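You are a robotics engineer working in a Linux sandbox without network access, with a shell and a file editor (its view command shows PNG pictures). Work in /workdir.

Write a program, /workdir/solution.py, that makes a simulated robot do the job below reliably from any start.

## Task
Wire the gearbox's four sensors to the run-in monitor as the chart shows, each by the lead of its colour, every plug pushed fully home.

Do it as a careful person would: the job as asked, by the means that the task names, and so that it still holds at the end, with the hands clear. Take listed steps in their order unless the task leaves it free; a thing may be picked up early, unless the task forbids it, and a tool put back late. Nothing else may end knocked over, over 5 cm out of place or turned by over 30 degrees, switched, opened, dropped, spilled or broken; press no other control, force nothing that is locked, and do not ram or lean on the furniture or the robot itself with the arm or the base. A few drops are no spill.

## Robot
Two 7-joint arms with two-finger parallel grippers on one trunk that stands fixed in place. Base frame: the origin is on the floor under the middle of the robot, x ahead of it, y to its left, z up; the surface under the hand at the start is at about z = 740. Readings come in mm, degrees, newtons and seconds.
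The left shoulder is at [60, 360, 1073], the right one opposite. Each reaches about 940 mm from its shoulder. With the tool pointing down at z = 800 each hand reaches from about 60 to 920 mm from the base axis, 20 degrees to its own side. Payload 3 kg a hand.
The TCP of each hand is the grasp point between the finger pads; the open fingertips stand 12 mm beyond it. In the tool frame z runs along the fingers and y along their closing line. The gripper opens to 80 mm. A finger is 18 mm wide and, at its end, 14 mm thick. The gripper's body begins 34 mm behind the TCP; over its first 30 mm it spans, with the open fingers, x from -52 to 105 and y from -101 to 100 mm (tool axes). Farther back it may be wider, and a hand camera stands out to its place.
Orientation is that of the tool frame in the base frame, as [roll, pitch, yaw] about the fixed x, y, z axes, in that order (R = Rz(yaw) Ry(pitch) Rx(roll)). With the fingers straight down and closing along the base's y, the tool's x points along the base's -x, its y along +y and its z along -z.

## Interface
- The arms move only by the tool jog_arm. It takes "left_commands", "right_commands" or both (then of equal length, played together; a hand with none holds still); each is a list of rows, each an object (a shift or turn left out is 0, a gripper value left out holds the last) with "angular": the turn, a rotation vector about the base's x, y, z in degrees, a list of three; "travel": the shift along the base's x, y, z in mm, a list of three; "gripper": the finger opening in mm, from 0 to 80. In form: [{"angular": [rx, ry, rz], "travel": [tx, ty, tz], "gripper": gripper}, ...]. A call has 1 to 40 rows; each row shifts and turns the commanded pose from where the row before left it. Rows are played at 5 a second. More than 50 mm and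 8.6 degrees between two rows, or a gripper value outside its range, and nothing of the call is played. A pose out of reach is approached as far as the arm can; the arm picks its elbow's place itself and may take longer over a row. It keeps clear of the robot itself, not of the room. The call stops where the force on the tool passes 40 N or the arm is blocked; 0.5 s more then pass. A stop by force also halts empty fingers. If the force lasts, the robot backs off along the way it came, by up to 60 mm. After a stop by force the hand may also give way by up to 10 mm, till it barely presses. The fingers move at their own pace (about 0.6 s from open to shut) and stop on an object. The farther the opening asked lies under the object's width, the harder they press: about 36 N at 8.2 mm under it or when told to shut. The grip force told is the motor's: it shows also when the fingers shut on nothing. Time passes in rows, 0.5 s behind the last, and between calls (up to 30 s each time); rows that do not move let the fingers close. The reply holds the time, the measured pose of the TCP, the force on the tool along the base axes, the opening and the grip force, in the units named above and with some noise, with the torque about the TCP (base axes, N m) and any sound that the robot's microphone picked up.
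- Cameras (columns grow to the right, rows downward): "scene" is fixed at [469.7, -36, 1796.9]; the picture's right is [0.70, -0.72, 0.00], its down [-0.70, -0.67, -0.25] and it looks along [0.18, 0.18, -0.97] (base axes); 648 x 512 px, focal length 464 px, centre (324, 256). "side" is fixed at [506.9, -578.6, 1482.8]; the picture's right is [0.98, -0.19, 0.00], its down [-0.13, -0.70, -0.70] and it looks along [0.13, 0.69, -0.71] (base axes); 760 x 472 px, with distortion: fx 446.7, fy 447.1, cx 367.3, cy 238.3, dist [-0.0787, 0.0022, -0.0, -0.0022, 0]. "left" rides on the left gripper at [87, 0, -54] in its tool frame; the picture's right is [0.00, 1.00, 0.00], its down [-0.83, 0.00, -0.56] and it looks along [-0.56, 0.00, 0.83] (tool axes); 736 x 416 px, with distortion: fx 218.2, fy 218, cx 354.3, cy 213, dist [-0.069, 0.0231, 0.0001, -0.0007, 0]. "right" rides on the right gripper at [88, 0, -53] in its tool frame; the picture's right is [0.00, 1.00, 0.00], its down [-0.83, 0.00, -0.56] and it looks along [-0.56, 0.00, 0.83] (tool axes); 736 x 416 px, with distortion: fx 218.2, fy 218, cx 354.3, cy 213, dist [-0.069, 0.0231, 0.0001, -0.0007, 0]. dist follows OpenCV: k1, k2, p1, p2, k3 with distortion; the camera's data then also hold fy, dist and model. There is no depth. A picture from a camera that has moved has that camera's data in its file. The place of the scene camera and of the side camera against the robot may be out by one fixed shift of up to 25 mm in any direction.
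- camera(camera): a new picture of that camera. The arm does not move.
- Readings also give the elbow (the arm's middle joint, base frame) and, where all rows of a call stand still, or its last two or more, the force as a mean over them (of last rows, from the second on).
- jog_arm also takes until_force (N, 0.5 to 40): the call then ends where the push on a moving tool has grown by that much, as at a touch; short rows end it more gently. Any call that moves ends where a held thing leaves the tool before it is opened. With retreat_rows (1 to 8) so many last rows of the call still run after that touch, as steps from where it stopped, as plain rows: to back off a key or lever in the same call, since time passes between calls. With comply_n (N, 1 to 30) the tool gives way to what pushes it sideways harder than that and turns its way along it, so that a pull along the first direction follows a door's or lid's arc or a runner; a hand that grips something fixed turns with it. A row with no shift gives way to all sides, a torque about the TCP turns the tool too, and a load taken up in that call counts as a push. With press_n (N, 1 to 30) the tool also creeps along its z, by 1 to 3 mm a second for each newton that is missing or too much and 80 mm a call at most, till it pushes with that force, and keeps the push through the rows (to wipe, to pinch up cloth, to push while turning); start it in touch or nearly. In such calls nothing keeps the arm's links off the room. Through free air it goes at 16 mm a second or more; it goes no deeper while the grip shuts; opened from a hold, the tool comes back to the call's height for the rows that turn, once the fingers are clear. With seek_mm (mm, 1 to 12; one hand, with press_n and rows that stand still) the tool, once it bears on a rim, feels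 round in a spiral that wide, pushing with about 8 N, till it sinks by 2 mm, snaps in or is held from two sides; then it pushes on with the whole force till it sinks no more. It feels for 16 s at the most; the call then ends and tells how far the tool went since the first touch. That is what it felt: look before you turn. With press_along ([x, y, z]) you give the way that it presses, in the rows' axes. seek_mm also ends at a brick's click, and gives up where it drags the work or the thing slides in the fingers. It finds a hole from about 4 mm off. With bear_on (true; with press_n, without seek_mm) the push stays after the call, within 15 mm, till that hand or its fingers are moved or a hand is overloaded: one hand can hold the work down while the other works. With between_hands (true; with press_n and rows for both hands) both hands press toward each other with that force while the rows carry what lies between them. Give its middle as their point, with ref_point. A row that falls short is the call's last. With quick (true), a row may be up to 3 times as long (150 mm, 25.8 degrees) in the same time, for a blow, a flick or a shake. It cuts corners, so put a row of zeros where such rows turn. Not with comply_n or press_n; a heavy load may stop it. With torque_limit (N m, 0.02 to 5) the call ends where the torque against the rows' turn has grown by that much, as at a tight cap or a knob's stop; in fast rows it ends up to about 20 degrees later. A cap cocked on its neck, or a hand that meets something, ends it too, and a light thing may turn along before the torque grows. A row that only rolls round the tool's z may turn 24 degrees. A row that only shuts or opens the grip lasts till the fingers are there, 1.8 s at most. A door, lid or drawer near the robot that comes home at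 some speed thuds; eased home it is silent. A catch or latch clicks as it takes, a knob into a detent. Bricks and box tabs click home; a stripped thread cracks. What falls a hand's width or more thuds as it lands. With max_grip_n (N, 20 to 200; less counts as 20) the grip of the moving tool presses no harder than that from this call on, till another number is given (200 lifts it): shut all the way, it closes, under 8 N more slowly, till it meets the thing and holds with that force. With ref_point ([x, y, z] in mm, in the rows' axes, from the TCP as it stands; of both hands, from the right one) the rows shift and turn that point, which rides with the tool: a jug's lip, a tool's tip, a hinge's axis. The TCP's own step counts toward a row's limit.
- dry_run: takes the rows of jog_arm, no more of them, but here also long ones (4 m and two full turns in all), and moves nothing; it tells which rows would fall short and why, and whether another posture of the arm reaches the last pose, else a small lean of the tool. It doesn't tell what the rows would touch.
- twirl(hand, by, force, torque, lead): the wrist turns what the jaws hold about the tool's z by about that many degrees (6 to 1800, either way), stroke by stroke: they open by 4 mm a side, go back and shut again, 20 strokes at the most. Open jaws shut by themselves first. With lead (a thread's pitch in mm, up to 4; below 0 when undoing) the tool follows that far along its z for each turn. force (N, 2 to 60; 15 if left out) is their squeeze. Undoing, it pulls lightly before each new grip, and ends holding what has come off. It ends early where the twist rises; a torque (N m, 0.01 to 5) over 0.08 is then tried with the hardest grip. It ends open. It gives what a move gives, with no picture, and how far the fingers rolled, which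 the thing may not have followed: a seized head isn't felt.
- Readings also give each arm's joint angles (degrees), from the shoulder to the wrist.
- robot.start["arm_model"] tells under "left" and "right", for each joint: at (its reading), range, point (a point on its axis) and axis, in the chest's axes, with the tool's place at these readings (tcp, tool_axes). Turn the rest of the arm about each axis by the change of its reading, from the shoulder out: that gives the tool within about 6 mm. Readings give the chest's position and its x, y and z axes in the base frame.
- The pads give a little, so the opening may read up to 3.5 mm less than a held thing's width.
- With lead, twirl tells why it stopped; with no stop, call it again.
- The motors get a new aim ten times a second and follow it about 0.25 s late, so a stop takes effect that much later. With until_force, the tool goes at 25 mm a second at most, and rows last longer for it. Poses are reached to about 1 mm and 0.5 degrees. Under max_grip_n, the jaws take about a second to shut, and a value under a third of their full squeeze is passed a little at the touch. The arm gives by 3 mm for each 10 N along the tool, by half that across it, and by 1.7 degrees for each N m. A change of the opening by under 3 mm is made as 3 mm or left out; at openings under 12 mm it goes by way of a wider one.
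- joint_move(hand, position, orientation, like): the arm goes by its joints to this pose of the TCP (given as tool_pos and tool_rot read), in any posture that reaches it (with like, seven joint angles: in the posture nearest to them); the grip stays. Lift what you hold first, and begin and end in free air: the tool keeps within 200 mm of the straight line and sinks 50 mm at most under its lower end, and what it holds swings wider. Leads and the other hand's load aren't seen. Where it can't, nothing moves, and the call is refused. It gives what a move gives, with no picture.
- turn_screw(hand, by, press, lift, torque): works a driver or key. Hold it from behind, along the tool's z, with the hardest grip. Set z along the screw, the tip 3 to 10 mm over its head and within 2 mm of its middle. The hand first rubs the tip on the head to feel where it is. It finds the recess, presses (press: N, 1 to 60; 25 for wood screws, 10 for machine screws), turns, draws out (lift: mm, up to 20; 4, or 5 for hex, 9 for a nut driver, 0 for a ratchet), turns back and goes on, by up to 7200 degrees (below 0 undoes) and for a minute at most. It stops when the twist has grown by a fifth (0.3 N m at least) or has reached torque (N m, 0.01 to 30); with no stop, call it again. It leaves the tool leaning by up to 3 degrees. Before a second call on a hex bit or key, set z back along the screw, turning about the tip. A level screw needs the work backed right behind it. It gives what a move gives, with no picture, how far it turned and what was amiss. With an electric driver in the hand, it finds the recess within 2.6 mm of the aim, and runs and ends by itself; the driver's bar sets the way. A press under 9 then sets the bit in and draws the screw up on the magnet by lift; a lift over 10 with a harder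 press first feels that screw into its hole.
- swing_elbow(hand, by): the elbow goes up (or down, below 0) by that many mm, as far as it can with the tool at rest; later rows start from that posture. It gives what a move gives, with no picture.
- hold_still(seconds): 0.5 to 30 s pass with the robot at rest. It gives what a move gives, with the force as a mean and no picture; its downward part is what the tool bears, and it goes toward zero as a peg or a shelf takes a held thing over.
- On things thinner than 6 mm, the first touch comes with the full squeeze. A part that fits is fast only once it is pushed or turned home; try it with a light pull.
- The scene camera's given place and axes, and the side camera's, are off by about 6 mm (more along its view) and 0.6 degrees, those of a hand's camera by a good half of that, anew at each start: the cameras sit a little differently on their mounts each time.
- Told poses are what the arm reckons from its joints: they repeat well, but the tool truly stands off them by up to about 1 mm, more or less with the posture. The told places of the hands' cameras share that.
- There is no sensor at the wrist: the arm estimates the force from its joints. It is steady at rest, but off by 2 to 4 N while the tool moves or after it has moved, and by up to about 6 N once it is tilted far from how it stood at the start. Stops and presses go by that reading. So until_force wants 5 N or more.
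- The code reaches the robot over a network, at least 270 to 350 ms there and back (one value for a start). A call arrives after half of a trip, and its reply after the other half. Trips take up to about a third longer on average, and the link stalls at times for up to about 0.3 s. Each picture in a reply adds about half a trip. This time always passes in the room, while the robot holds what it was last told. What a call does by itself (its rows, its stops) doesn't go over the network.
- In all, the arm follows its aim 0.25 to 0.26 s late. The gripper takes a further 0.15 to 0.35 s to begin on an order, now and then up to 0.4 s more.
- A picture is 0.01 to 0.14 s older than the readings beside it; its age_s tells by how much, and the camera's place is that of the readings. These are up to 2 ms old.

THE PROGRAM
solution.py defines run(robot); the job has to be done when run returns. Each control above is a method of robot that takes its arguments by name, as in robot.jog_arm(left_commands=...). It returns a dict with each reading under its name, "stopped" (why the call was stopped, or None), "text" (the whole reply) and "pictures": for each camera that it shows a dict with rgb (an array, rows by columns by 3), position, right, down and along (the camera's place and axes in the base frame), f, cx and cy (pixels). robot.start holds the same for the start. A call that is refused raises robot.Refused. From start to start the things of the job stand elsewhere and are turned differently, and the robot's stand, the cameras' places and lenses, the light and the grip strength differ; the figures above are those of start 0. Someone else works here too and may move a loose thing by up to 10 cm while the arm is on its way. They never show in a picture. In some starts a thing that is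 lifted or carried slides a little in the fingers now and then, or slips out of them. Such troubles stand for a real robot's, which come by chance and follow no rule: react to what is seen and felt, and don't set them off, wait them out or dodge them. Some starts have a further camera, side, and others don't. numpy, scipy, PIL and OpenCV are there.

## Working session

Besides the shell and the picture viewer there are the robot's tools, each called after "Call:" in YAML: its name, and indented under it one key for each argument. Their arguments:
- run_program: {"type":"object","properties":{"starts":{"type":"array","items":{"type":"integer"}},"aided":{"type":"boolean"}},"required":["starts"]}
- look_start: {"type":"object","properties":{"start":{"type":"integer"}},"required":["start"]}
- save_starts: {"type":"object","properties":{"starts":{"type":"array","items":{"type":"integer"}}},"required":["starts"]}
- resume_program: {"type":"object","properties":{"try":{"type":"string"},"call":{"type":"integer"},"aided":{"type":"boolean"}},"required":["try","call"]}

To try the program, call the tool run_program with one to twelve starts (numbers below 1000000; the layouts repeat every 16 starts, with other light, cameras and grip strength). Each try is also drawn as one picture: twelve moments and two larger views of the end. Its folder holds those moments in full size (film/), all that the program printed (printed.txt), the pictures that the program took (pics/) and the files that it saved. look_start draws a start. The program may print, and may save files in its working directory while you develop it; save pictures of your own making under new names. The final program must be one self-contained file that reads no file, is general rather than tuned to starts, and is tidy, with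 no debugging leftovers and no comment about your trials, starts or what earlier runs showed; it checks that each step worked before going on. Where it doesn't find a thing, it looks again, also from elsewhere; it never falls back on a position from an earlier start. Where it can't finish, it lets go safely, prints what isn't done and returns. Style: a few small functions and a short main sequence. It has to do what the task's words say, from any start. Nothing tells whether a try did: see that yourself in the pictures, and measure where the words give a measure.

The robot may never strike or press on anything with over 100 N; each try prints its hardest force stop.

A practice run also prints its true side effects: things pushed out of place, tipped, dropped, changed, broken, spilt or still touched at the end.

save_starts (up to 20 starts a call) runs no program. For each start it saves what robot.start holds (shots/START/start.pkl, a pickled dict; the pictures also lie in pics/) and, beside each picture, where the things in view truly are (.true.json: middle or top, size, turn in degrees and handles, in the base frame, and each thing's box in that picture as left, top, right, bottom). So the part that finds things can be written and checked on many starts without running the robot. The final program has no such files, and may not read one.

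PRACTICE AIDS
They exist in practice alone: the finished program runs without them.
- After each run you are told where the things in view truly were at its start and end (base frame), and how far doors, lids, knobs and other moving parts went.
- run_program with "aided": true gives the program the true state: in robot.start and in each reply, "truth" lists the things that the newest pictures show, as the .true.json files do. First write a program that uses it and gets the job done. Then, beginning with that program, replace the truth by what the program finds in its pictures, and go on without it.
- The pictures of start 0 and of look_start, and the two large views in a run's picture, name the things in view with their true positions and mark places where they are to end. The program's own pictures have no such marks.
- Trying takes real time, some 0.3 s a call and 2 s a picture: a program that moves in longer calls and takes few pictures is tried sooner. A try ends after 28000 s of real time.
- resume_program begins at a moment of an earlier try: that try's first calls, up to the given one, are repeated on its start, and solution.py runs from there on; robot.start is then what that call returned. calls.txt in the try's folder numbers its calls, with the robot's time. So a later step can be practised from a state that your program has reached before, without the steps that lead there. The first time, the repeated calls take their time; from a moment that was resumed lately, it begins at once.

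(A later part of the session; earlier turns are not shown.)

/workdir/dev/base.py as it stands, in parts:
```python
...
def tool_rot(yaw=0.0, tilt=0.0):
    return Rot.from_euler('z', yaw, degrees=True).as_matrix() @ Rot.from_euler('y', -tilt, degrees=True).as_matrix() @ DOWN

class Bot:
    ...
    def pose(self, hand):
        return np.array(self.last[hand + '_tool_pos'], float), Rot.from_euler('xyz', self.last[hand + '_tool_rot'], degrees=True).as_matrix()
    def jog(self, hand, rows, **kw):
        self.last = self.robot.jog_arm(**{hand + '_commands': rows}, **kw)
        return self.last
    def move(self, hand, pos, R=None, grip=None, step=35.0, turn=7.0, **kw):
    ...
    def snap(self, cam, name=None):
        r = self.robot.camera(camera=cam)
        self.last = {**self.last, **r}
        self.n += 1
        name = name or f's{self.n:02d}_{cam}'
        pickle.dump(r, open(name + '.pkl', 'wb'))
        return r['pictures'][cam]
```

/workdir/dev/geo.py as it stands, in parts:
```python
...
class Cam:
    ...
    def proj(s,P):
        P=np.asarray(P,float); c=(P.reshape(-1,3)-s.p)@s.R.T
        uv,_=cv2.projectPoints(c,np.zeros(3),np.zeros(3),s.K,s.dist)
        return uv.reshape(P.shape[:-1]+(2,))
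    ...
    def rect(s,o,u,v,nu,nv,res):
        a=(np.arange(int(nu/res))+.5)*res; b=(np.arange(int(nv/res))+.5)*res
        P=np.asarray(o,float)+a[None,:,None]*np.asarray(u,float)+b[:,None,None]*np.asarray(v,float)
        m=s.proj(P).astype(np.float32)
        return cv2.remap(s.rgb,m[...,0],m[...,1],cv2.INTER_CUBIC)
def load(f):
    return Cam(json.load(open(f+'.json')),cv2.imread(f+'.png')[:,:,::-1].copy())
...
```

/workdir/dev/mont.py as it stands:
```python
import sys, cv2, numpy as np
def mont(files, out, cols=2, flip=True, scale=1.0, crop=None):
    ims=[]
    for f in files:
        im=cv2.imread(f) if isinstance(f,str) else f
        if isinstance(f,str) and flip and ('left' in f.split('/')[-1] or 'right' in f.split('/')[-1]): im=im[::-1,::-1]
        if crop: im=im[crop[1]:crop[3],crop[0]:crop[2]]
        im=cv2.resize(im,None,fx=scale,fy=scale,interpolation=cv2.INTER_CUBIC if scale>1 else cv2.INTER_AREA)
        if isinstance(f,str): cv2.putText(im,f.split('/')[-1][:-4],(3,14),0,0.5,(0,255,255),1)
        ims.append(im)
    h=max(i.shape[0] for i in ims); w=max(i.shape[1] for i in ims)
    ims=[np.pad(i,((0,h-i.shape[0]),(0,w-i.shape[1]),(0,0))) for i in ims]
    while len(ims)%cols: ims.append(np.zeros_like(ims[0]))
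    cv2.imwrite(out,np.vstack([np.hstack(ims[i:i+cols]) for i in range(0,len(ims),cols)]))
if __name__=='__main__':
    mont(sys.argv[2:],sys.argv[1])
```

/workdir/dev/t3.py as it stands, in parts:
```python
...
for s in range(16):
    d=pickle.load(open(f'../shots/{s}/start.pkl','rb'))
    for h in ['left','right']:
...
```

View /workdir/v/a.png

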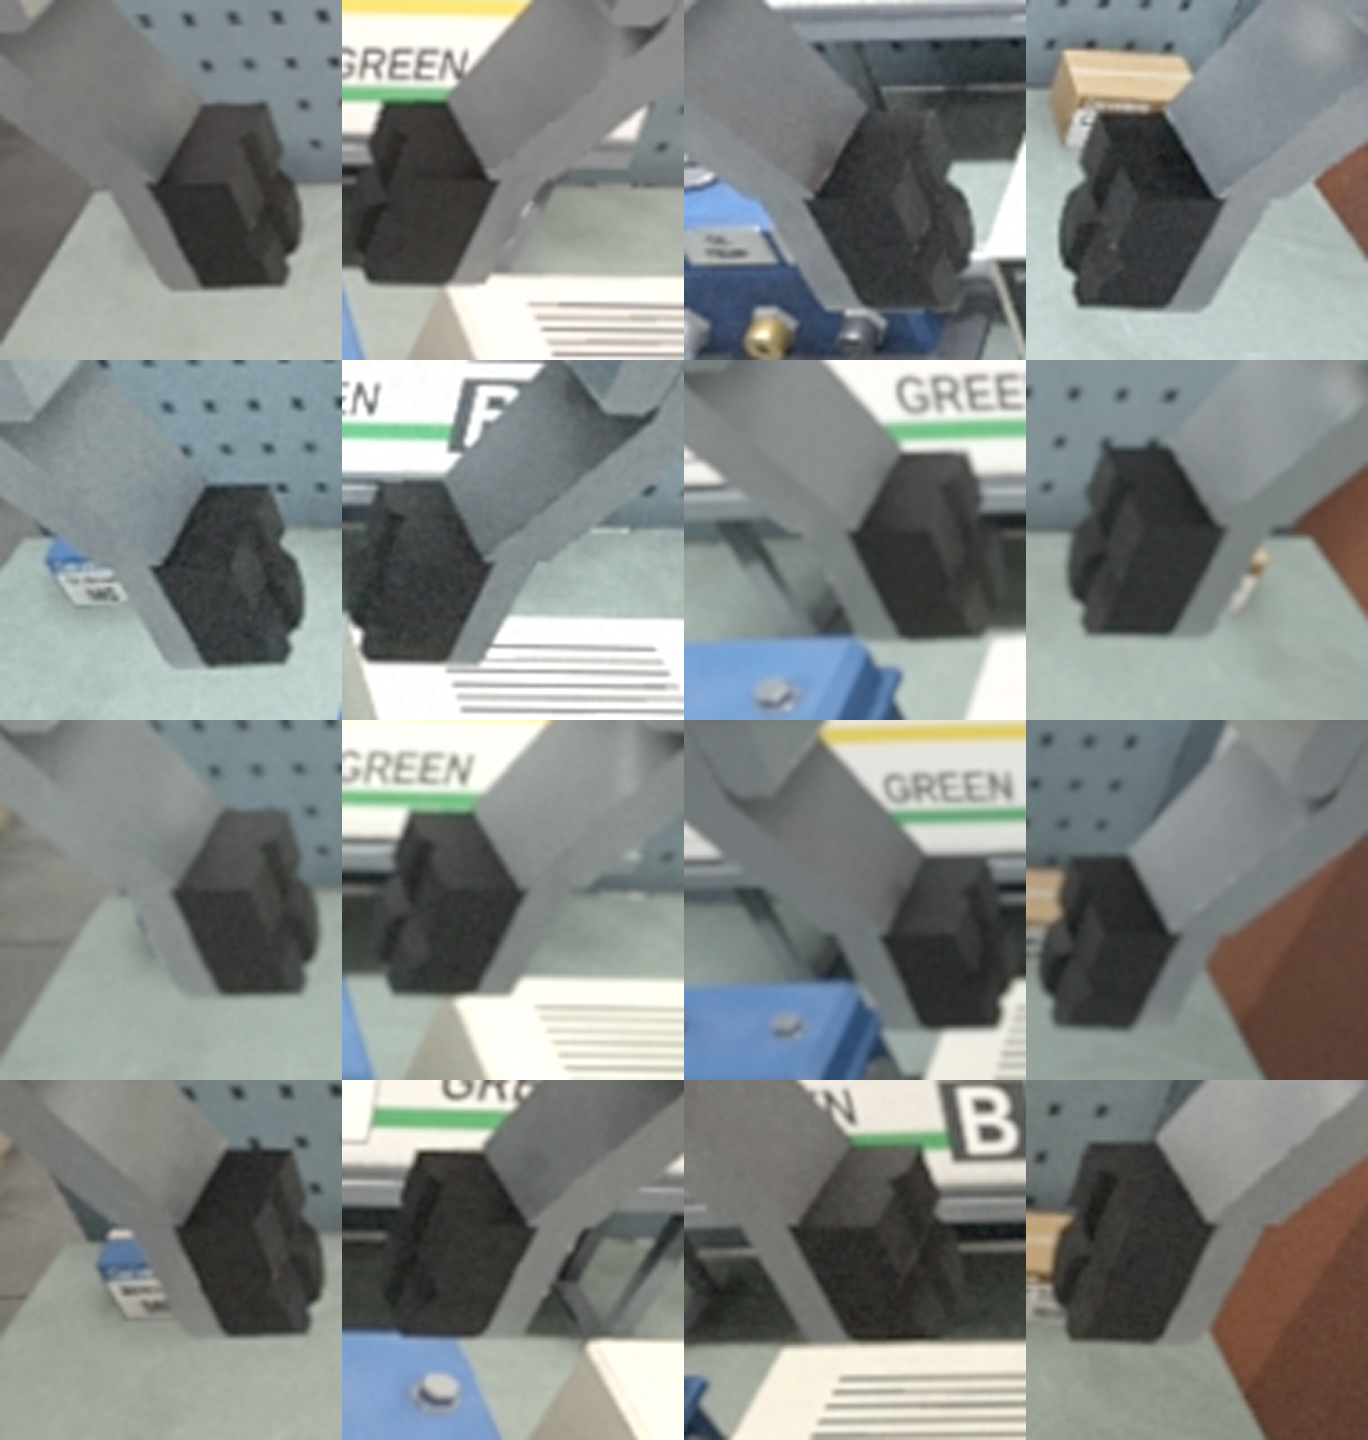

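```bash
cd /workdir/dev; cat > t4.py <<'EOF'
from geo import *
import glob
from scipy.spatial.transform import Rotation as Rot
for f in sorted(glob.glob('../runs/00[23]_start0/s*.pkl')):
    d=pickle.load(open(f,'rb'))
    for h in ['left','right']:
        if h not in d['pictures']: continue
        c=Cam(d['pictures'][h]); R=Rot.from_euler('xyz',d[h+'_tool_rot'],degrees=True).as_matrix(); p=np.array(d[h+'_tool_pos'])
        print(f[-14:],p,np.round(R.T@(c.p-p),1),np.round(c.R@R,4).ravel(),d['pictures'][h]['age_s'])
EOF
python3 t4.py; cd ..;  cat dev/base.py > solution.py; cat >> solution.py <<'EOF'

def run(robot):
    b = Bot(robot)
    def look(h, p, yaw, tilt, grip=80):
        b.move(h, p, tool_rot(yaw, tilt), grip=grip)
        robot.hold_still(seconds=0.6)
        b.snap(h)
    look('right', [480, -200, 1000], 0, 0)
    look('right', [560, -200, 860], 0, 0)
    look('right', [560, -200, 860], 0, 0, 14)
    look('right', [560, -200, 860], 0, 0, 40)
    look('right', [600, -10, 830], 0, 20, 0)
    look('right', [630, 20, 810], 0, 30)
    look('right', [630, -60, 810], 0, 30)
    look('right', [600, -80, 830], 25, 20)
    look('right', [600, 60, 830], -25, 20)
    look('right', [580, -10, 860], 0, 0)
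    look('right', [600, -10, 810], 0, 30)
    look('right', [640, -10, 830], 0, 30)
    b.move('right', [480, -250, 1000], tool_rot(0, 0))
    look('left', [480, 300, 1000], 0, 0)
    look('left', [560, 500, 860], 0, 0)
    look('left', [560, 500, 860], 0, 0, 14)
    look('left', [560, 500, 860], 0, 0, 40)
    look('left', [600, 303, 830], 0, 20, 0)
    look('left', [630, 333, 810], 0, 30)
    look('left', [630, 273, 810], 0, 30)
    look('left', [600, 233, 830], 25, 20)
    look('left', [600, 373, 830], -25, 20)
    look('left', [580, 303, 860], 0, 0)
    look('left', [600, 303, 810], 0, 30)
    look('left', [640, 303, 830], 0, 30)
EOF
```

```text
Traceback (most recent call last):
  File "/workdir/dev/t4.py", line 8, in <module>
    c=Cam(d['pictures'][h]); R=Rot.from_euler('xyz',d[h+'_tool_rot'],degrees=True).as_matrix(); p=np.array(d[h+'_tool_pos'])
                                                    ~^^^^^^^^^^^^^^^
KeyError: 'right_tool_rot'
```

Call:
run_program:
  starts: [0]

```text
start 0: the program ran to its end; ended at 91 s after 73 calls; force stops 0; side effects: none; picture: runs/004_start0/film.png
truly, at the start (base frame, mm): red lead middle [574.0, 77.0, 743.0]; red plug middle [614.0, 358.0, 747.0], turned -8.0 degrees; red plug middle [535.0, -205.0, 747.0], turned -8.0 degrees; blue lead middle [611.0, 174.0, 743.0]; blue plug middle [647.0, 457.0, 747.0], turned -7.0 degrees; blue plug middle [576.0, -108.0, 747.0], turned -7.0 degrees; yellow lead middle [493.0, 22.0, 743.0]; yellow plug middle [535.0, 304.0, 747.0], turned -8.0 degrees; yellow plug middle [451.0, -259.0, 747.0], turned -8.0 degrees; green lead middle [463.0, 125.0, 743.0]; green plug middle [496.0, 408.0, 747.0], turned -6.0 degrees; green plug middle [430.0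, -158.0, 747.0], turned -6.0 degrees
truly, at the end (base frame, mm): red lead middle [574.0, 77.0, 743.0]; red plug middle [614.0, 358.0, 747.0], turned -8.0 degrees; red plug middle [535.0, -205.0, 747.0], turned -8.0 degrees; blue lead middle [611.0, 174.0, 743.0]; blue plug middle [647.0, 457.0, 747.0], turned -7.0 degrees; blue plug middle [576.0, -108.0, 747.0], turned -7.0 degrees; yellow lead middle [493.0, 22.0, 743.0]; yellow plug middle [535.0, 304.0, 747.0], turned -8.0 degrees; yellow plug middle [451.0, -259.0, 747.0], turned -8.0 degrees; green lead middle [463.0, 125.0, 743.0]; green plug middle [496.0, 408.0, 747.0], turned -6.0 degrees; green plug middle [430.0, -158.0, 747.0], turned -6.0 degrees
3 stop None t 12.6 []
move right [600 -10 830] err [0.4 0.  1.3] rot [179.9, 19.9, -179.8] F [0.7, -2.5, -0.8] w 0.0 stop None t 16.5 []
move right [630  20 810] err [ 0.   0.5 -0.5] rot [179.9, 30.1, 179.7] F [1.0, -0.9, -1.5] w 79.9 stop None t 19.7 []
move right [630 -60 810] err [-0.9 -0.5 -0.2] rot [-179.9, 30.0, -179.8] F [0.3, -0.2, -3.0] w 79.9 stop None t 23.1 []
move right [600 -80 830] err [0.6 0.9 0.1] rot [179.8, 20.0, -154.9] F [0.8, 0.4, -3.7] w 79.9 stop None t 26.6 []
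move right [600  60 830] err [-0.6 -0.9 -0.2] rot [-179.9, 20.0, 154.8] F [0.7, -2.4, -2.1] w 79.9 stop None t 31.1 []
move right [580 -10 860] err [-0.2  0.5  0.8] rot [179.6, -0.1, -179.7] F [-1.1, -0.6, -2.5] w 79.9 stop None t 35.0 []
move right [600 -10 810] err [-0.3 -0.2 -0.5] rot [-180.0, 29.9, 179.4] F [-0.6, -2.0, -3.5] w 79.9 stop None t 38.7 []
move right [640 -10 830] err [ 0.5 -0.3 -0.1] rot [179.9, 30.2, -179.8] F [0.8, -0.4, -3.4] w 79.9 stop None t 42.0 []
move right [ 480 -250 1000] err [-0.2  0.8 -0.8] rot [-179.7, 0.3, -179.9] F [-2.1, 0.1, -0.8] w 79.9 stop None t 46.8 []
move left [ 480  300 1000] err [-0.8 -0.6 -0.3] rot [179.9, 0.0, -180.0] F [-1.6, 0.8, 0.9] w 79.9 stop None t 48.4 []
move left [560 500 860] err [-0.2  0.9 -0.2] rot [-179.9, -0.1, -180.0] F [-2.5, 0.5, 2.1] w 79.9 stop None t 52.9 []
move left [560 500 860] err [ 0.5 -0.3 -0.3] rot [-180.0, 0.0, -180.0] F [-2.9, 0.4, 2.8] w 13.9 stop None t 56.4 []
move left [560 500 860] err [ 0.2 -0.1  0.2] rot [-180.0, 0.0, -180.0] F [-2.5, 0.3, 0.5] w 39.6 stop None t 59.7 []
move left [600 303 830] err [-0.6  0.6  1.1] rot [179.8, 20.1, 179.9] F [-2.4, 2.4, 2.6] w 0.0 stop None t 63.7 []
move left [630 333 810] err [ 0.7 -0.3 -0.7] rot [-179.9, 29.9, -180.0] F [-1.2, 0.2, 1.1] w 79.9 stop None t 67.4 []
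move left [630 273 810] err [-0.6 -0.1  0.2] rot [-179.9, 29.9, -179.9] F [-0.5, 1.5, -1.3] w 79.9 stop None t 70.5 []
move left [600 233 830] err [ 0.3  0.4 -0.5] rot [-180.0, 20.2, -154.8] F [-0.8, 1.0, 0.7] w 79.9 stop None t 74.2 []
move left [600 373 830] err [ 0.1 -1.   0.5] rot [180.0, 19.8, 154.9] F [-1.6, 1.1, 1.8] w 79.9 stop None t 78.6 []
move left [580 303 860] err [-0.4  0.4 -0.2] rot [179.6, 0.1, -179.9] F [-1.0, 0.9, 1.5] w 79.9 stop None t 82.4 []
move left [600 303 810] err [ 0.9 -0.2  0.1] rot [-179.5, 30.0, -179.8] F [-0.8, -0.5, 1.5] w 79.9 stop None t 86.1 []
move left [640 303 830] err [-0.7 -0.4 -0.3] rot [179.7, 29.9, 179.7] F [-2.5, -0.3, -0.1] w 79.9 stop None t 89.3 []
```

```bash
cd /workdir/dev; cat > t4.py <<'EOF'
from geo import *
import glob,re
from scipy.spatial.transform import Rotation as Rot
L=[l for l in open('../runs/004_start0/printed.txt') if l.startswith('move')]
L=L[:12]+L[13:]
fs=sorted(glob.glob('../runs/004_start0/s*.pkl'))
for f,l in zip(fs,L):
    d=pickle.load(open(f,'rb')); h=l.split()[1]
    g=[np.array([float(x) for x in re.split('[ ,]+',m.strip())]) for m in re.findall(r'\[([^\]]+)\]',l)]
    p=g[0]+g[1]; R=Rot.from_euler('xyz',g[2],degrees=True).as_matrix()
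    c=Cam(d['pictures'][h])
    print(f[-14:],p,np.round(R.T@(c.p-p),1),np.round(Rot.from_matrix((c.R@R).T).as_euler('xyz',degrees=True),2),d['pictures'][h]['age_s'])
print(d.keys(),d['text'])
EOF
python3 t4.py; P=../runs/004_start0/pics; ls $P/*.png | xargs -n1 basename | tr '\n' ' '
```

```text
/s01_right.pkl [ 480.2 -199.6 1000.1] [ 89.    0.5 -52.6] [-34.29  -0.16  89.9 ] 0.051
/s02_right.pkl [ 559.3 -200.2  860.4] [ 88.6  -0.2 -52.6] [-3.44e+01 -5.00e-02  8.98e+01] 0.033
/s03_right.pkl [ 560.9 -200.2  859.7] [ 88.6   0.2 -52.7] [-3.425e+01 -7.000e-02  8.987e+01] 0.034
/s04_right.pkl [ 559.7 -200.   859.9] [ 88.5  -0.  -52.8] [-34.21  -0.09  89.86] 0.022
/s05_right.pkl [600.4 -10.  831.3] [ 89.3   0.4 -52. ] [-3.435e+01  3.000e-02  8.983e+01] 0.037
/s06_right.pkl [630.   20.5 809.5] [ 89.1  -0.3 -52.8] [-34.36   0.1   89.72] 0.035
/s07_right.pkl [629.1 -60.5 809.8] [ 88.2   0.4 -53. ] [-34.19  -0.09  89.87] 0.034
/s08_right.pkl [600.6 -79.1 830.1] [ 89.1   0.  -53.5] [-3.415e+01 -1.000e-02  9.007e+01] 0.032
/s09_right.pkl [599.4  59.1 829.8] [ 88.7  -0.4 -53.2] [-34.26   0.18  89.63] 0.027
/s10_right.pkl [579.8  -9.5 860.8] [ 88.4   0.4 -52.4] [-34.27  -0.15  90.06] 0.039
/s11_right.pkl [599.7 -10.2 809.5] [ 88.4   0.1 -52.8] [-34.23  -0.1   89.81] 0.04
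/s12_right.pkl [640.5 -10.3 829.9] [ 88.8   0.5 -53.1] [-3.428e+01  5.000e-02  8.982e+01] 0.052
0/s13_left.pkl [479.2 299.4 999.7] [ 86.5  -0.2 -53.1] [-34.24  -0.13  89.86] 0.036
0/s14_left.pkl [559.8 500.9 859.8] [ 86.7  -0.7 -52.7] [-3.434e+01  6.000e-02  8.985e+01] 0.041
0/s15_left.pkl [560.5 499.7 859.7] [ 86.4  -0.1 -53. ] [-3.423e+01 -3.000e-02  8.985e+01] 0.05
0/s16_left.pkl [560.2 499.9 860.2] [ 86.5   0.  -52.9] [-3.423e+01 -3.000e-02  8.985e+01] 0.048
0/s17_left.pkl [599.4 303.6 831.1] [ 86.5  -0.2 -52.2] [-34.29  -0.13  89.96] 0.049
0/s18_left.pkl [630.7 332.7 809.3] [ 86.9   0.2 -52.7] [-3.428e+01 -2.000e-02  8.989e+01] 0.021
0/s19_left.pkl [629.4 272.9 810.2] [ 87.    0.4 -52.6] [-34.24  -0.09  89.98] 0.046
0/s20_left.pkl [600.3 233.4 829.5] [ 87.1  -0.3 -52.9] [-34.29  -0.    90.12] 0.037
0/s21_left.pkl [600.1 372.  830.5] [ 86.6   0.4 -52.8] [-34.27  -0.    89.86] 0.032
0/s22_left.pkl [579.6 303.4 859.8] [ 86.5   0.2 -53.1] [-34.27  -0.18  90.05] 0.044
0/s23_left.pkl [600.9 302.8 810.1] [ 87.1   0.1 -52.7] [-3.427e+01 -7.000e-02  8.990e+01] 0.029
0/s24_left.pkl [639.3 302.6 829.7] [ 86.4   0.2 -52.9] [-34.32  -0.    89.81] 0.03
dict_keys(['stopped', 'text', 'taken', 'pictures']) taken
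000_left.png 000_right.png 000_scene.png 000_side.png 003_right.png 007_right.png 010_right.png 014_right.png 018_right.png 021_right.png 025_right.png 028_right.png 032_right.png 036_right.png 040_right.png 043_right.png 048_left.png 052_left.png 055_left.png 059_left.png 063_left.png 067_left.png 070_left.png 074_left.png 078_left.png 081_left.png 085_left.png 088_left.png 
```

```bash
cd /workdir/dev; cat > t5.py <<'EOF'
from geo import *
from mont import mont
import glob
fs=sorted(glob.glob('../runs/004_start0/s*.pkl'))
C=[Cam(list(pickle.load(open(f,'rb'))['pictures'].values())[0]) for f in fs]
ims=[]
for i in (4,5,7,9,10,11):
    ims.append(C[i].rect([685,115,812],[0,-1,0],[0,0,-1],250,50,0.36)[:,:,::-1])
    ims.append(C[i+12].rect([685,428,812],[0,-1,0],[0,0,-1],250,50,0.36)[:,:,::-1])
mont(ims,'../v/a.png',cols=2)
EOF
python3 t5.py
```

```text
(no output)
```

View /workdir/v/a.png

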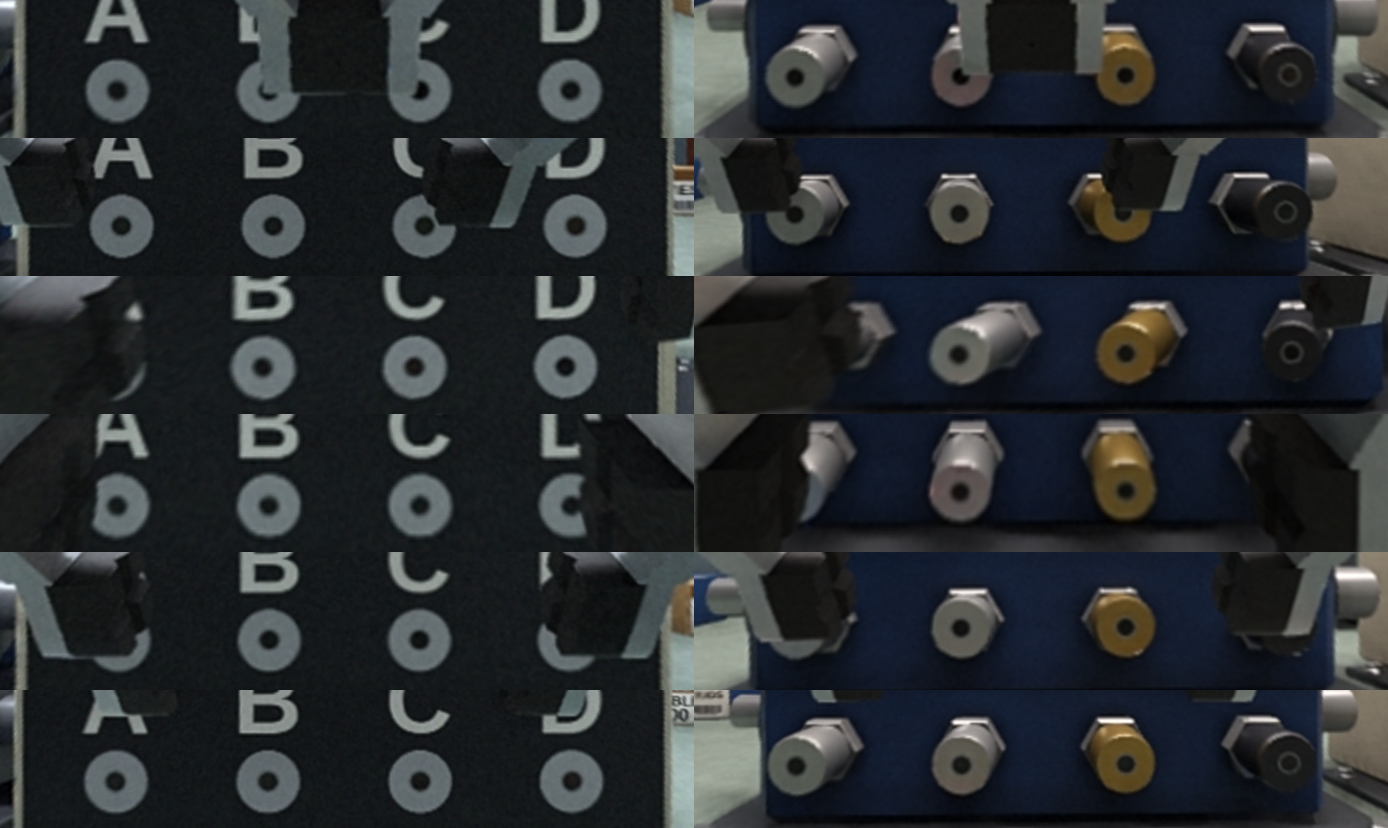

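```bash
cd /workdir/dev; cat > t6.py <<'EOF'
from geo import *
from mont import mont
import glob, copy
from scipy.optimize import least_squares
from scipy.spatial.transform import Rotation as Rot
fs=sorted(glob.glob('../runs/004_start0/s*.pkl'))
C=[Cam(list(pickle.load(open(f,'rb'))['pictures'].values())[0]) for f in fs]
res=0.2
g=(np.arange(-30,31))*res; r=np.hypot(*np.meshgrid(g,g))
T=(1/(1+np.exp(-(r-3.2)/0.3))).astype(np.float32); M=(r<4.3).astype(np.float32)
def hole(c,P):
    im=c.rect(P+[0,11,11],[0,-1,0],[0,0,-1],22,22,res).astype(np.float32).mean(2)
    s=cv2.matchTemplate(im,T,cv2.TM_CCOEFF_NORMED,mask=M); s=np.nan_to_num(s)
    s=cv2.GaussianBlur(s,(0,0),1)
    i,j=np.unravel_index(s.argmax(),s.shape)
    return c.proj(P+[0,11-(j+30.5)*res,11-(i+30.5)*res]),s.max()
def corr(c,x):
    d=copy.copy(c); d.p=c.p+x[:3]@c.R; d.R=Rot.from_rotvec(x[3:6],degrees=True).as_matrix().T@c.R; return d
out={}
for name,off,P0 in [('right',0,[[685,73-54.5*k,779.5] for k in range(4)]),('left',12,[[685,392-59.3*k,785] for k in range(4)])]:
    P0=np.array(P0,float); obs=[]
    for i in range(4,12):
        for k in range(4):
            uv,s=hole(C[i+off],P0[k])
            if s>0.75: obs.append((i+off,k,uv,s))
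    def f(x):
        return np.concatenate([corr(C[i],x).proj(x[6+3*k:9+3*k])-uv for i,k,uv,s in obs]+[x[:3]/3*0.3,x[3:6]/0.3*0.3])
    R=least_squares(f,np.r_[np.zeros(6),P0.ravel()],loss='soft_l1',f_scale=0.3)
    print(name,len(obs),np.round(R.x[:6],2)); print(np.round(R.x[6:].reshape(4,3),2)); e=f(R.x)[:-6].reshape(-1,2)
    print([(o[0],o[1],round(float(o[3]),2),np.round(a,1).tolist()) for o,a in zip(obs,e)])
    print('sd',np.round(np.sqrt(np.diag(np.linalg.inv(R.jac.T@R.jac)))*0.3,2)[:9])
    out[name]=R.x
pickle.dump(out,open('ba0.pkl','wb'))
EOF
python3 t6.py
```

```text
right 26 [-1.36  4.65  4.04 -0.34  0.05  0.13]
[[683.36  67.8  785.16]
 [683.56  15.61 785.02]
 [683.64 -36.53 784.86]
 [683.87 -88.55 784.69]]
[(4, 0, 0.96, [-0.2, 0.1]), (4, 2, 0.85, [0.4, 0.4]), (4, 3, 0.96, [-0.2, 0.2]), (5, 0, 0.95, [0.3, -0.2]), (5, 1, 0.94, [0.2, -0.1]), (5, 2, 0.95, [0.1, -0.2]), (5, 3, 0.95, [0.1, -0.2]), (6, 0, 0.94, [0.1, 0.0]), (6, 2, 0.94, [0.1, 0.1]), (6, 3, 0.94, [0.1, 0.1]), (7, 1, 0.96, [0.1, 0.1]), (7, 2, 0.96, [-0.1, 0.0]), (7, 3, 0.96, [-0.0, 0.0]), (8, 0, 0.96, [-0.0, 0.2]), (8, 1, 0.96, [-0.1, 0.1]), (8, 2, 0.96, [-0.1, -0.0]), (9, 0, 0.96, [0.1, -0.1]), (9, 1, 0.96, [-0.0, 0.0]), (9, 2, 0.96, [0.0, -0.1]), (9, 3, 0.81, [0.1, 0.0]), (10, 1, 0.96, [0.0, -0.2]), (10, 2, 0.96, [-0.1, -0.2]), (11, 0, 0.94, [-0.2, 0.0]), (11, 1, 0.95, [-0.2, 0.1]), (11, 2, 0.94, [-0.4, 0.1]), (11, 3, 0.95, [-0.2, -0.1])]
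sd [0.84 1.29 0.63 0.15 0.11 0.1  0.43 0.75 1.19]
left 21 [-2.22  0.05 -2.53 -0.09  0.07  0.45]
[[684.63 389.92 785.98]
 [685.09 329.96 785.67]
 [685.11 269.8  785.57]
 [677.7  208.94 788.24]]
[(16, 0, 0.97, [0.3, -0.1]), (16, 1, 0.85, [-0.3, 0.3]), (16, 2, 0.95, [-0.1, 0.1]), (17, 0, 0.89, [-0.0, -0.1]), (17, 1, 0.97, [-0.1, -0.0]), (18, 0, 0.97, [-0.2, 0.1]), (18, 1, 0.96, [-0.0, 0.2]), (18, 2, 0.96, [-0.1, 0.1]), (19, 1, 0.96, [-0.0, -0.0]), (19, 2, 0.96, [-0.0, 0.2]), (19, 3, 0.78, [0.0, 0.0]), (20, 0, 0.97, [-0.0, 0.2]), (20, 1, 0.97, [-0.1, 0.0]), (20, 2, 0.95, [-0.1, -0.0]), (21, 1, 0.96, [0.3, -0.0]), (21, 2, 0.95, [0.2, 0.0]), (22, 1, 0.97, [0.1, -0.2]), (22, 2, 0.96, [0.2, -0.2]), (23, 0, 0.97, [0.1, -0.0]), (23, 1, 0.97, [0.2, -0.1]), (23, 2, 0.96, [0.0, -0.1])]
sd [1.1  1.73 0.86 0.16 0.14 0.16 0.49 0.94 1.69]
```

```bash
cd /workdir/dev; cat > t7.py <<'EOF'
from geo import *
from mont import mont
import glob, copy
from scipy.optimize import least_squares, minimize
from scipy.ndimage import map_coordinates
from scipy.spatial.transform import Rotation as Rot
fs=sorted(glob.glob('../runs/004_start0/s*.pkl'))
C=[Cam(list(pickle.load(open(f,'rb'))['pictures'].values())[0]) for f in fs]
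ba=pickle.load(open('ba0.pkl','rb'))
Rm=Rot.from_euler('xyz',[-34.25,-0.05,89.87],degrees=True).as_matrix().T
def toolcam(c,h):
    d=copy.copy(c); d.R=Rm; d.p=np.array({'left':[86.6,0,-52.85],'right':[88.6,0.1,-52.8]}[h]); x=ba[h]
    d.p=d.p+x[:3]@d.R; d.R=Rot.from_rotvec(x[3:6],degrees=True).as_matrix().T@d.R; return d
def edges(q,w):
    a,z0,z1,yo,yo2=q; t=np.linspace(.15,.85,12)[:,None]; E=[]
    for s in (1,-1):
        m=np.array([1,s,1])
        for A,B in [([a,w/2+3,z1],[a,w/2+yo-1,z1]),([a,w/2+yo2,z1],[a,w/2+yo,z0]),([a,w/2+yo,z0],[-a,w/2+yo,z0]),([-a,w/2+yo,z0],[-a,w/2+3,z0])]:
            E.append((np.array(A)*(1-t)+np.array(B)*t)*m)
    return np.array(E)
def score(c,g,q,w):
    uv=c.proj(edges(q,w)); d=uv[:,-1]-uv[:,0]; d/=np.linalg.norm(d,axis=1,keepdims=True); n=np.c_[-d[:,1],d[:,0]]
    mid=np.repeat([uv[:4].mean((0,1)),uv[4:].mean((0,1))],4,0); n*=np.sign(((uv.mean(1)-mid)*n).sum(1))[:,None]
    f=lambda p: map_coordinates(g,[p[...,1],p[...,0]],order=1)
    return (f(uv+n[:,None])-f(uv-n[:,None])).mean()
ims=[]
for h,off in [('right',0),('left',12)]:
    D=[(toolcam(C[off+i],h),w) for i,w in [(0,79.9),(1,79.9),(2,13.9),(3,39.7),(9,79.9)]]
    G=[cv2.GaussianBlur(np.sqrt(c.rgb.astype(np.float32).mean(2)),(0,0),1) for c,w in D]
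    best=None
    for z0 in (-9,-6,-3):
      for yo in (9,11):
        r=minimize(lambda q:-sum(score(c,g,q,w) for (c,w),g in zip(D,G)),[9,z0,12,yo,yo],method='Powell')
        if best is None or r.fun<best.fun: best=r
    print(h,np.round(best.x,2),best.fun)
    for c,w in D[1:4]:
        im=cv2.resize((255*(c.rgb[:,:,::-1]/255.)**.6).astype(np.uint8),None,fx=4,fy=4,interpolation=cv2.INTER_CUBIC)
        for p in c.proj(edges(best.x,w)).reshape(-1,2): cv2.circle(im,tuple(np.round(p*4+1.5).astype(int)),1,(0,0,255),-1)
        ims.append(im[1020:1360,860:1960][::-1,::-1])
mont(ims,'../v/a.png',cols=2,scale=.65)
EOF
python3 t7.py
```

```text
right [ 9.69 -3.8  10.14  9.71  9.89] -16.02565
left [ 9.57 -4.48  9.06  8.6   9.28] -13.116593
```

View /workdir/v/a.png

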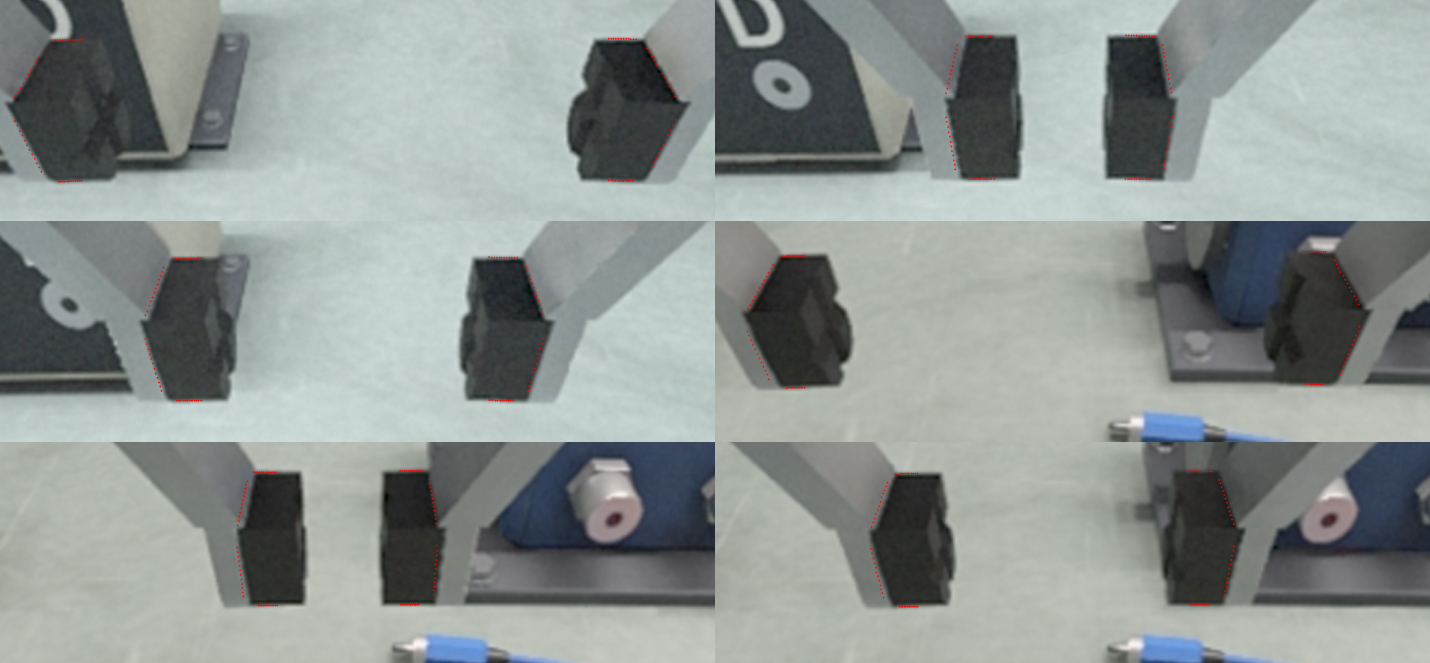

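Call:
save_starts:
  starts: [16,17,18,19,20,21,22,23,24,25,26,27,28,29,30,31,32,33,34,35]

```text
shots/16: start.pkl, pics/000_scene.true.json, pics/000_right.true.json, pics/000_left.true.json, pics/000_side.true.json
shots/17: start.pkl, pics/000_scene.true.json, pics/000_right.true.json, pics/000_left.true.json, pics/000_side.true.json
shots/18: start.pkl, pics/000_scene.true.json, pics/000_right.true.json, pics/000_left.true.json, pics/000_side.true.json
shots/19: start.pkl, pics/000_scene.true.json, pics/000_right.true.json, pics/000_left.true.json, pics/000_side.true.json
shots/20: start.pkl, pics/000_scene.true.json, pics/000_right.true.json, pics/000_left.true.json, pics/000_side.true.json
shots/21: start.pkl, pics/000_scene.true.json, pics/000_right.true.json, pics/000_left.true.json, pics/000_side.true.json
shots/22: start.pkl, pics/000_scene.true.json, pics/000_right.true.json, pics/000_left.true.json, pics/000_side.true.json
shots/23: start.pkl, pics/000_scene.true.json, pics/000_right.true.json, pics/000_left.true.json, pics/000_side.true.json
shots/24: start.pkl, pics/000_scene.true.json, pics/000_right.true.json, pics/000_left.true.json, pics/000_side.true.json
shots/25: start.pkl, pics/000_scene.true.json, pics/000_right.true.json, pics/000_left.true.json, pics/000_side.true.json
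shots/26: start.pkl, pics/000_scene.true.json, pics/000_right.true.json, pics/000_left.true.json, pics/000_side.true.json
shots/27: start.pkl, pics/000_scene.true.json, pics/000_right.true.json, pics/000_left.true.json, pics/000_side.true.json
shots/28: start.pkl, pics/000_scene.true.json, pics/000_right.true.json, pics/000_left.true.json, pics/000_side.true.json
shots/29: start.pkl, pics/000_scene.true.json, pics/000_right.true.json, pics/000_left.true.json, pics/000_side.true.json
shots/30: start.pkl, pics/000_scene.true.json, pics/000_right.true.json, pics/000_left.true.json, pics/000_side.true.json
shots/31: start.pkl, pics/000_scene.true.json, pics/000_right.true.json, pics/000_left.true.json, pics/000_side.true.json
shots/32: start.pkl, pics/000_scene.true.json, pics/000_right.true.json, pics/000_left.true.json, pics/000_side.true.json
shots/33: start.pkl, pics/000_scene.true.json, pics/000_right.true.json, pics/000_left.true.json, pics/000_side.true.json
shots/34: start.pkl, pics/000_scene.true.json, pics/000_right.true.json, pics/000_left.true.json, pics/000_side.true.json
shots/35: start.pkl, pics/000_scene.true.json, pics/000_right.true.json, pics/000_left.true.json, pics/000_side.true.json
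```

Call:
save_starts:
  starts: [36,37,38,39,40,41,42,43,44,45,46,47,48,49,50,51,52,53,54,55]

```text
shots/36: start.pkl, pics/000_scene.true.json, pics/000_right.true.json, pics/000_left.true.json, pics/000_side.true.json
shots/37: start.pkl, pics/000_scene.true.json, pics/000_right.true.json, pics/000_left.true.json, pics/000_side.true.json
shots/38: start.pkl, pics/000_scene.true.json, pics/000_right.true.json, pics/000_left.true.json, pics/000_side.true.json
shots/39: start.pkl, pics/000_scene.true.json, pics/000_right.true.json, pics/000_left.true.json, pics/000_side.true.json
shots/40: start.pkl, pics/000_scene.true.json, pics/000_right.true.json, pics/000_left.true.json, pics/000_side.true.json
shots/41: start.pkl, pics/000_scene.true.json, pics/000_right.true.json, pics/000_left.true.json, pics/000_side.true.json
shots/42: start.pkl, pics/000_scene.true.json, pics/000_right.true.json, pics/000_left.true.json, pics/000_side.true.json
shots/43: start.pkl, pics/000_scene.true.json, pics/000_right.true.json, pics/000_left.true.json, pics/000_side.true.json
shots/44: start.pkl, pics/000_scene.true.json, pics/000_right.true.json, pics/000_left.true.json, pics/000_side.true.json
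shots/45: start.pkl, pics/000_scene.true.json, pics/000_right.true.json, pics/000_left.true.json, pics/000_side.true.json
shots/46: start.pkl, pics/000_scene.true.json, pics/000_right.true.json, pics/000_left.true.json, pics/000_side.true.json
shots/47: start.pkl, pics/000_scene.true.json, pics/000_right.true.json, pics/000_left.true.json, pics/000_side.true.json
shots/48: start.pkl, pics/000_scene.true.json, pics/000_right.true.json, pics/000_left.true.json, pics/000_side.true.json
shots/49: start.pkl, pics/000_scene.true.json, pics/000_right.true.json, pics/000_left.true.json, pics/000_side.true.json
shots/50: start.pkl, pics/000_scene.true.json, pics/000_right.true.json, pics/000_left.true.json, pics/000_side.true.json
shots/51: start.pkl, pics/000_scene.true.json, pics/000_right.true.json, pics/000_left.true.json, pics/000_side.true.json
shots/52: start.pkl, pics/000_scene.true.json, pics/000_right.true.json, pics/000_left.true.json, pics/000_side.true.json
shots/53: start.pkl, pics/000_scene.true.json, pics/000_right.true.json, pics/000_left.true.json, pics/000_side.true.json
shots/54: start.pkl, pics/000_scene.true.json, pics/000_right.true.json, pics/000_left.true.json, pics/000_side.true.json
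shots/55: start.pkl, pics/000_scene.true.json, pics/000_right.true.json, pics/000_left.true.json, pics/000_side.true.json
```

```bash
cd /workdir/dev; cat > t8.py <<'EOF'
from geo import *
from mont import mont
import glob, copy
from scipy.optimize import least_squares, minimize
from scipy.ndimage import map_coordinates
from scipy.spatial.transform import Rotation as Rot
def edges(q,w):
    a,z0,z1,yo,yo2=q; t=np.linspace(.15,.85,8)[:,None]; E=[]
    for s in (1,-1):
        m=np.array([1,s,1])
        for A,B in [([a,w/2+3,z1],[a,w/2+yo-1,z1]),([a,w/2+yo2,z1],[a,w/2+yo,z0]),([a,w/2+yo,z0],[-a,w/2+yo,z0]),([-a,w/2+yo,z0],[-a,w/2+3,z0])]:
            E.append((np.array(A)*(1-t)+np.array(B)*t)*m)
    return np.array(E)
def proj(c,P):
    q=(P-c.p)@c.R.T; n=q[...,:2]/q[...,2:]; r2=(n**2).sum(-1,keepdims=True); k=c.dist
    x,y=n[...,0],n[...,1]
    n=n*(1+k[0]*r2+k[1]*r2**2)+np.stack([2*k[2]*x*y+k[3]*(r2[...,0]+2*x*x),k[2]*(r2[...,0]+2*y*y)+2*k[3]*x*y],-1)
    return n*[c.K[0,0],c.K[1,1]]+c.K[:2,2]
def score(c,g,E,t):
    uv=proj(c,E); d=uv[:,-1]-uv[:,0]; d/=np.linalg.norm(d,axis=1,keepdims=True); n=np.c_[-d[:,1],d[:,0]]
    mid=np.repeat([uv[:4].mean((0,1)),uv[4:].mean((0,1))],4,0); n*=np.sign(((uv.mean(1)-mid)*n).sum(1))[:,None]
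    uv=proj(c,E-np.asarray(t)[...,None,None,:])
    f=lambda p: map_coordinates(g,[p[...,1],p[...,0]],order=1)
    return np.tanh((f(uv+n[:,None])-f(uv-n[:,None]))/3).mean((-1,-2))
D=[]
for s in range(56):
    d=pickle.load(open(f'../shots/{s}/start.pkl','rb'))
    for h in ['left','right']:
        c=Cam(d['pictures'][h]); R=Rot.from_euler('xyz',d[h+'_tool_rot'],degrees=True).as_matrix(); p=np.array(d[h+'_tool_pos'])
        c.p=R.T@(c.p-p); c.R=c.R@R
        D.append((c,cv2.GaussianBlur(np.sqrt(c.rgb.astype(np.float32).mean(2)),(0,0),1),s,h)); c.rgb=None
print(np.round(np.array([c.p for c,_,_,_ in D[::2]]).std(0),2),np.round(np.array([c.p for c,_,_,_ in D[1::2]]).std(0),2))
q=np.array([9.6,-4.1,9.7,9.3,9.6])
grid=np.stack(np.meshgrid(np.arange(-9,10,1.5),np.arange(-9,9.1,.75),np.arange(-9,9.1,.75)),-1).reshape(-1,3)
T=[grid[score(c,g,edges(q,80),grid).argmax()] for c,g,_,_ in D]
for it in range(3):
    E=edges(q,80)
    T=np.array([minimize(lambda t:-score(c,g,E,t),t0,method='Nelder-Mead',options=dict(initial_simplex=t0+np.r_[np.zeros((1,3)),np.eye(3)*.7],xatol=.02)).x for (c,g,_,_),t0 in zip(D,T)])
    sc=np.array([score(c,g,E,t) for (c,g,_,_),t in zip(D,T)])
    print(np.round(q,2),'mean',np.round(T.mean(0),2),'sd',np.round(T.std(0),2),'max',np.round(abs(T).max(0),1),'score',np.round([sc.min(),sc.mean()],2),'s0',np.round(T[:2],2))
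    q=minimize(lambda q:-sum(score(c,g,edges(q,80),t) for (c,g,_,_),t in zip(D,T)),q,method='Powell',options=dict(xtol=.01)).x
print(q)
ba=pickle.load(open('ba0.pkl','rb'))
for i,h in enumerate(['left','right']): print(h,ba[h][:3]@D[i][0].R)
EOF
time python3 t8.py
```

```text
[0.41 0.14 0.52] [0.45 0.4  0.24]
[ 9.6 -4.1  9.7  9.3  9.6] mean [ 1.14  0.31 -0.76] sd [2.96 2.2  3.67] max [ 7.8  6.7 10.3] score [0.44 0.7 ] s0 [[ 2.34 -1.92 -2.56]
 [-6.86 -1.01  0.37]]
[ 9.59 -4.09  9.75  9.38  9.36] mean [ 1.12  0.31 -0.77] sd [2.96 2.2  3.68] max [ 7.7  6.7 10.3] score [0.45 0.7 ] s0 [[ 2.38 -1.91 -2.58]
 [-6.84 -1.01  0.37]]
[ 9.6  -4.1   9.76  9.38  9.34] mean [ 1.11  0.31 -0.76] sd [2.96 2.2  3.68] max [ 7.7  6.7 10.2] score [0.44 0.7 ] s0 [[ 2.38 -1.92 -2.57]
 [-6.85 -1.01  0.38]]
[ 9.60268396 -4.09571757  9.75742045  9.37381788  9.32476607]
left [ 1.3746905  -2.22658185 -2.12456067]
right [-6.11735163 -1.34981115  0.73263105]
real	0m19.010s
user	0m17.334s
sys	0m1.434s
```

```bash
cd /workdir; sed -i "s/        print('move', hand.*/        if r['stopped']: print('STOP', hand, np.round(pos, 1), r['stopped'])/; s/        pickle.dump(r, open/        pickle.dump({**self.last, **r}, open/" dev/base.py; cat dev/base.py > solution.py; cat >> solution.py <<'EOF'

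def st(b, h, name):
    r = b.last
    snd = [l for l in r['text'].split('\n') if not l.startswith(('left', 'right', 'chest', 'time'))]
    print(name, r[h + '_tool_pos'], r[h + '_tool_rot'], 'F', r[h + '_wrist_force'], 'w', r[h + '_width'], r[h + '_grasp_force'], snd, [k for k in r if not k.startswith(('left', 'right', 'chest', 'time', 'text', 'pictures', 'stopped', 'taken', 'arm_model'))])

def do(b, h, c, head, sock):
    u = np.array([np.cos(np.radians(head)), np.sin(np.radians(head)), 0])
    g = np.array([c[0], c[1], 755.7]) - 11 * u
    b.move(h, g + [0, 0, 60], tool_rot(head, 30), grip=40); b.last = b.robot.hold_still(seconds=0.5); b.snap(h)
    b.move(h, g + [0, 0, 15], tool_rot(head, 30)); b.last = b.robot.hold_still(seconds=0.5); b.snap(h)
    b.move(h, g, tool_rot(head, 30)); st(b, h, 'down'); b.snap(h)
    b.jog(h, [{'gripper': 0}] * 2); st(b, h, 'shut'); b.snap(h)
    b.move(h, g + [0, 0, 50], tool_rot(head, 30), step=15); st(b, h, 'up'); b.snap(h)
    s = np.array(sock) + [0, 0, 8.2]
    b.move(h, s - [70, 0, -15], tool_rot(0, 30), step=20); st(b, h, 'front'); b.snap(h)
    b.move(h, s - [42, 0, 0], tool_rot(0, 30), step=10); b.move(h, s - [42, 0, 0], tool_rot(0, 30)); st(b, h, 'near'); b.snap(h)
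    b.snap('side')
    for i in range(16):
        b.jog(h, [{'travel': [1.5, 0, 0]}, {}, {}]); st(b, h, f'in{i}')
        if b.last['stopped']: break
    b.snap(h)
    b.jog(h, [{'travel': [-2, 0, 0]}, {}, {}]); st(b, h, 'back')
    b.jog(h, [{'gripper': 34}] * 2); st(b, h, 'open'); b.snap(h)
    p, R = b.pose(h)
    b.move(h, p + [-15, 0, 40]); b.last = b.robot.hold_still(seconds=0.5); b.snap(h)
    b.move(h, p + [-60, 0, 90], tool_rot(0, 0), grip=80); b.last = b.robot.hold_still(seconds=0.5); b.snap(h)

def run(robot):
    b = Bot(robot)
    b.move('right', [470, -200, 900], tool_rot(-98, 0))
    do(b, 'right', (451, -259), -98, [684.7, -88.2, 785])
    b.move('right', [500, -250, 950], tool_rot(0, 0))
    r = robot.camera(camera='scene')
    print([t for t in r.get('truth', [])])
    b.move('left', [500, 300, 900], tool_rot(82, 0))
    t = [t for t in r['truth'] if t['name'] == 'yellow plug' and t['centre'][1] > 100][0]
    do(b, 'left', t['centre'][:2], 90 + t['yaw'], [685, 270, 785])
EOF
```

```text
(no output)
```

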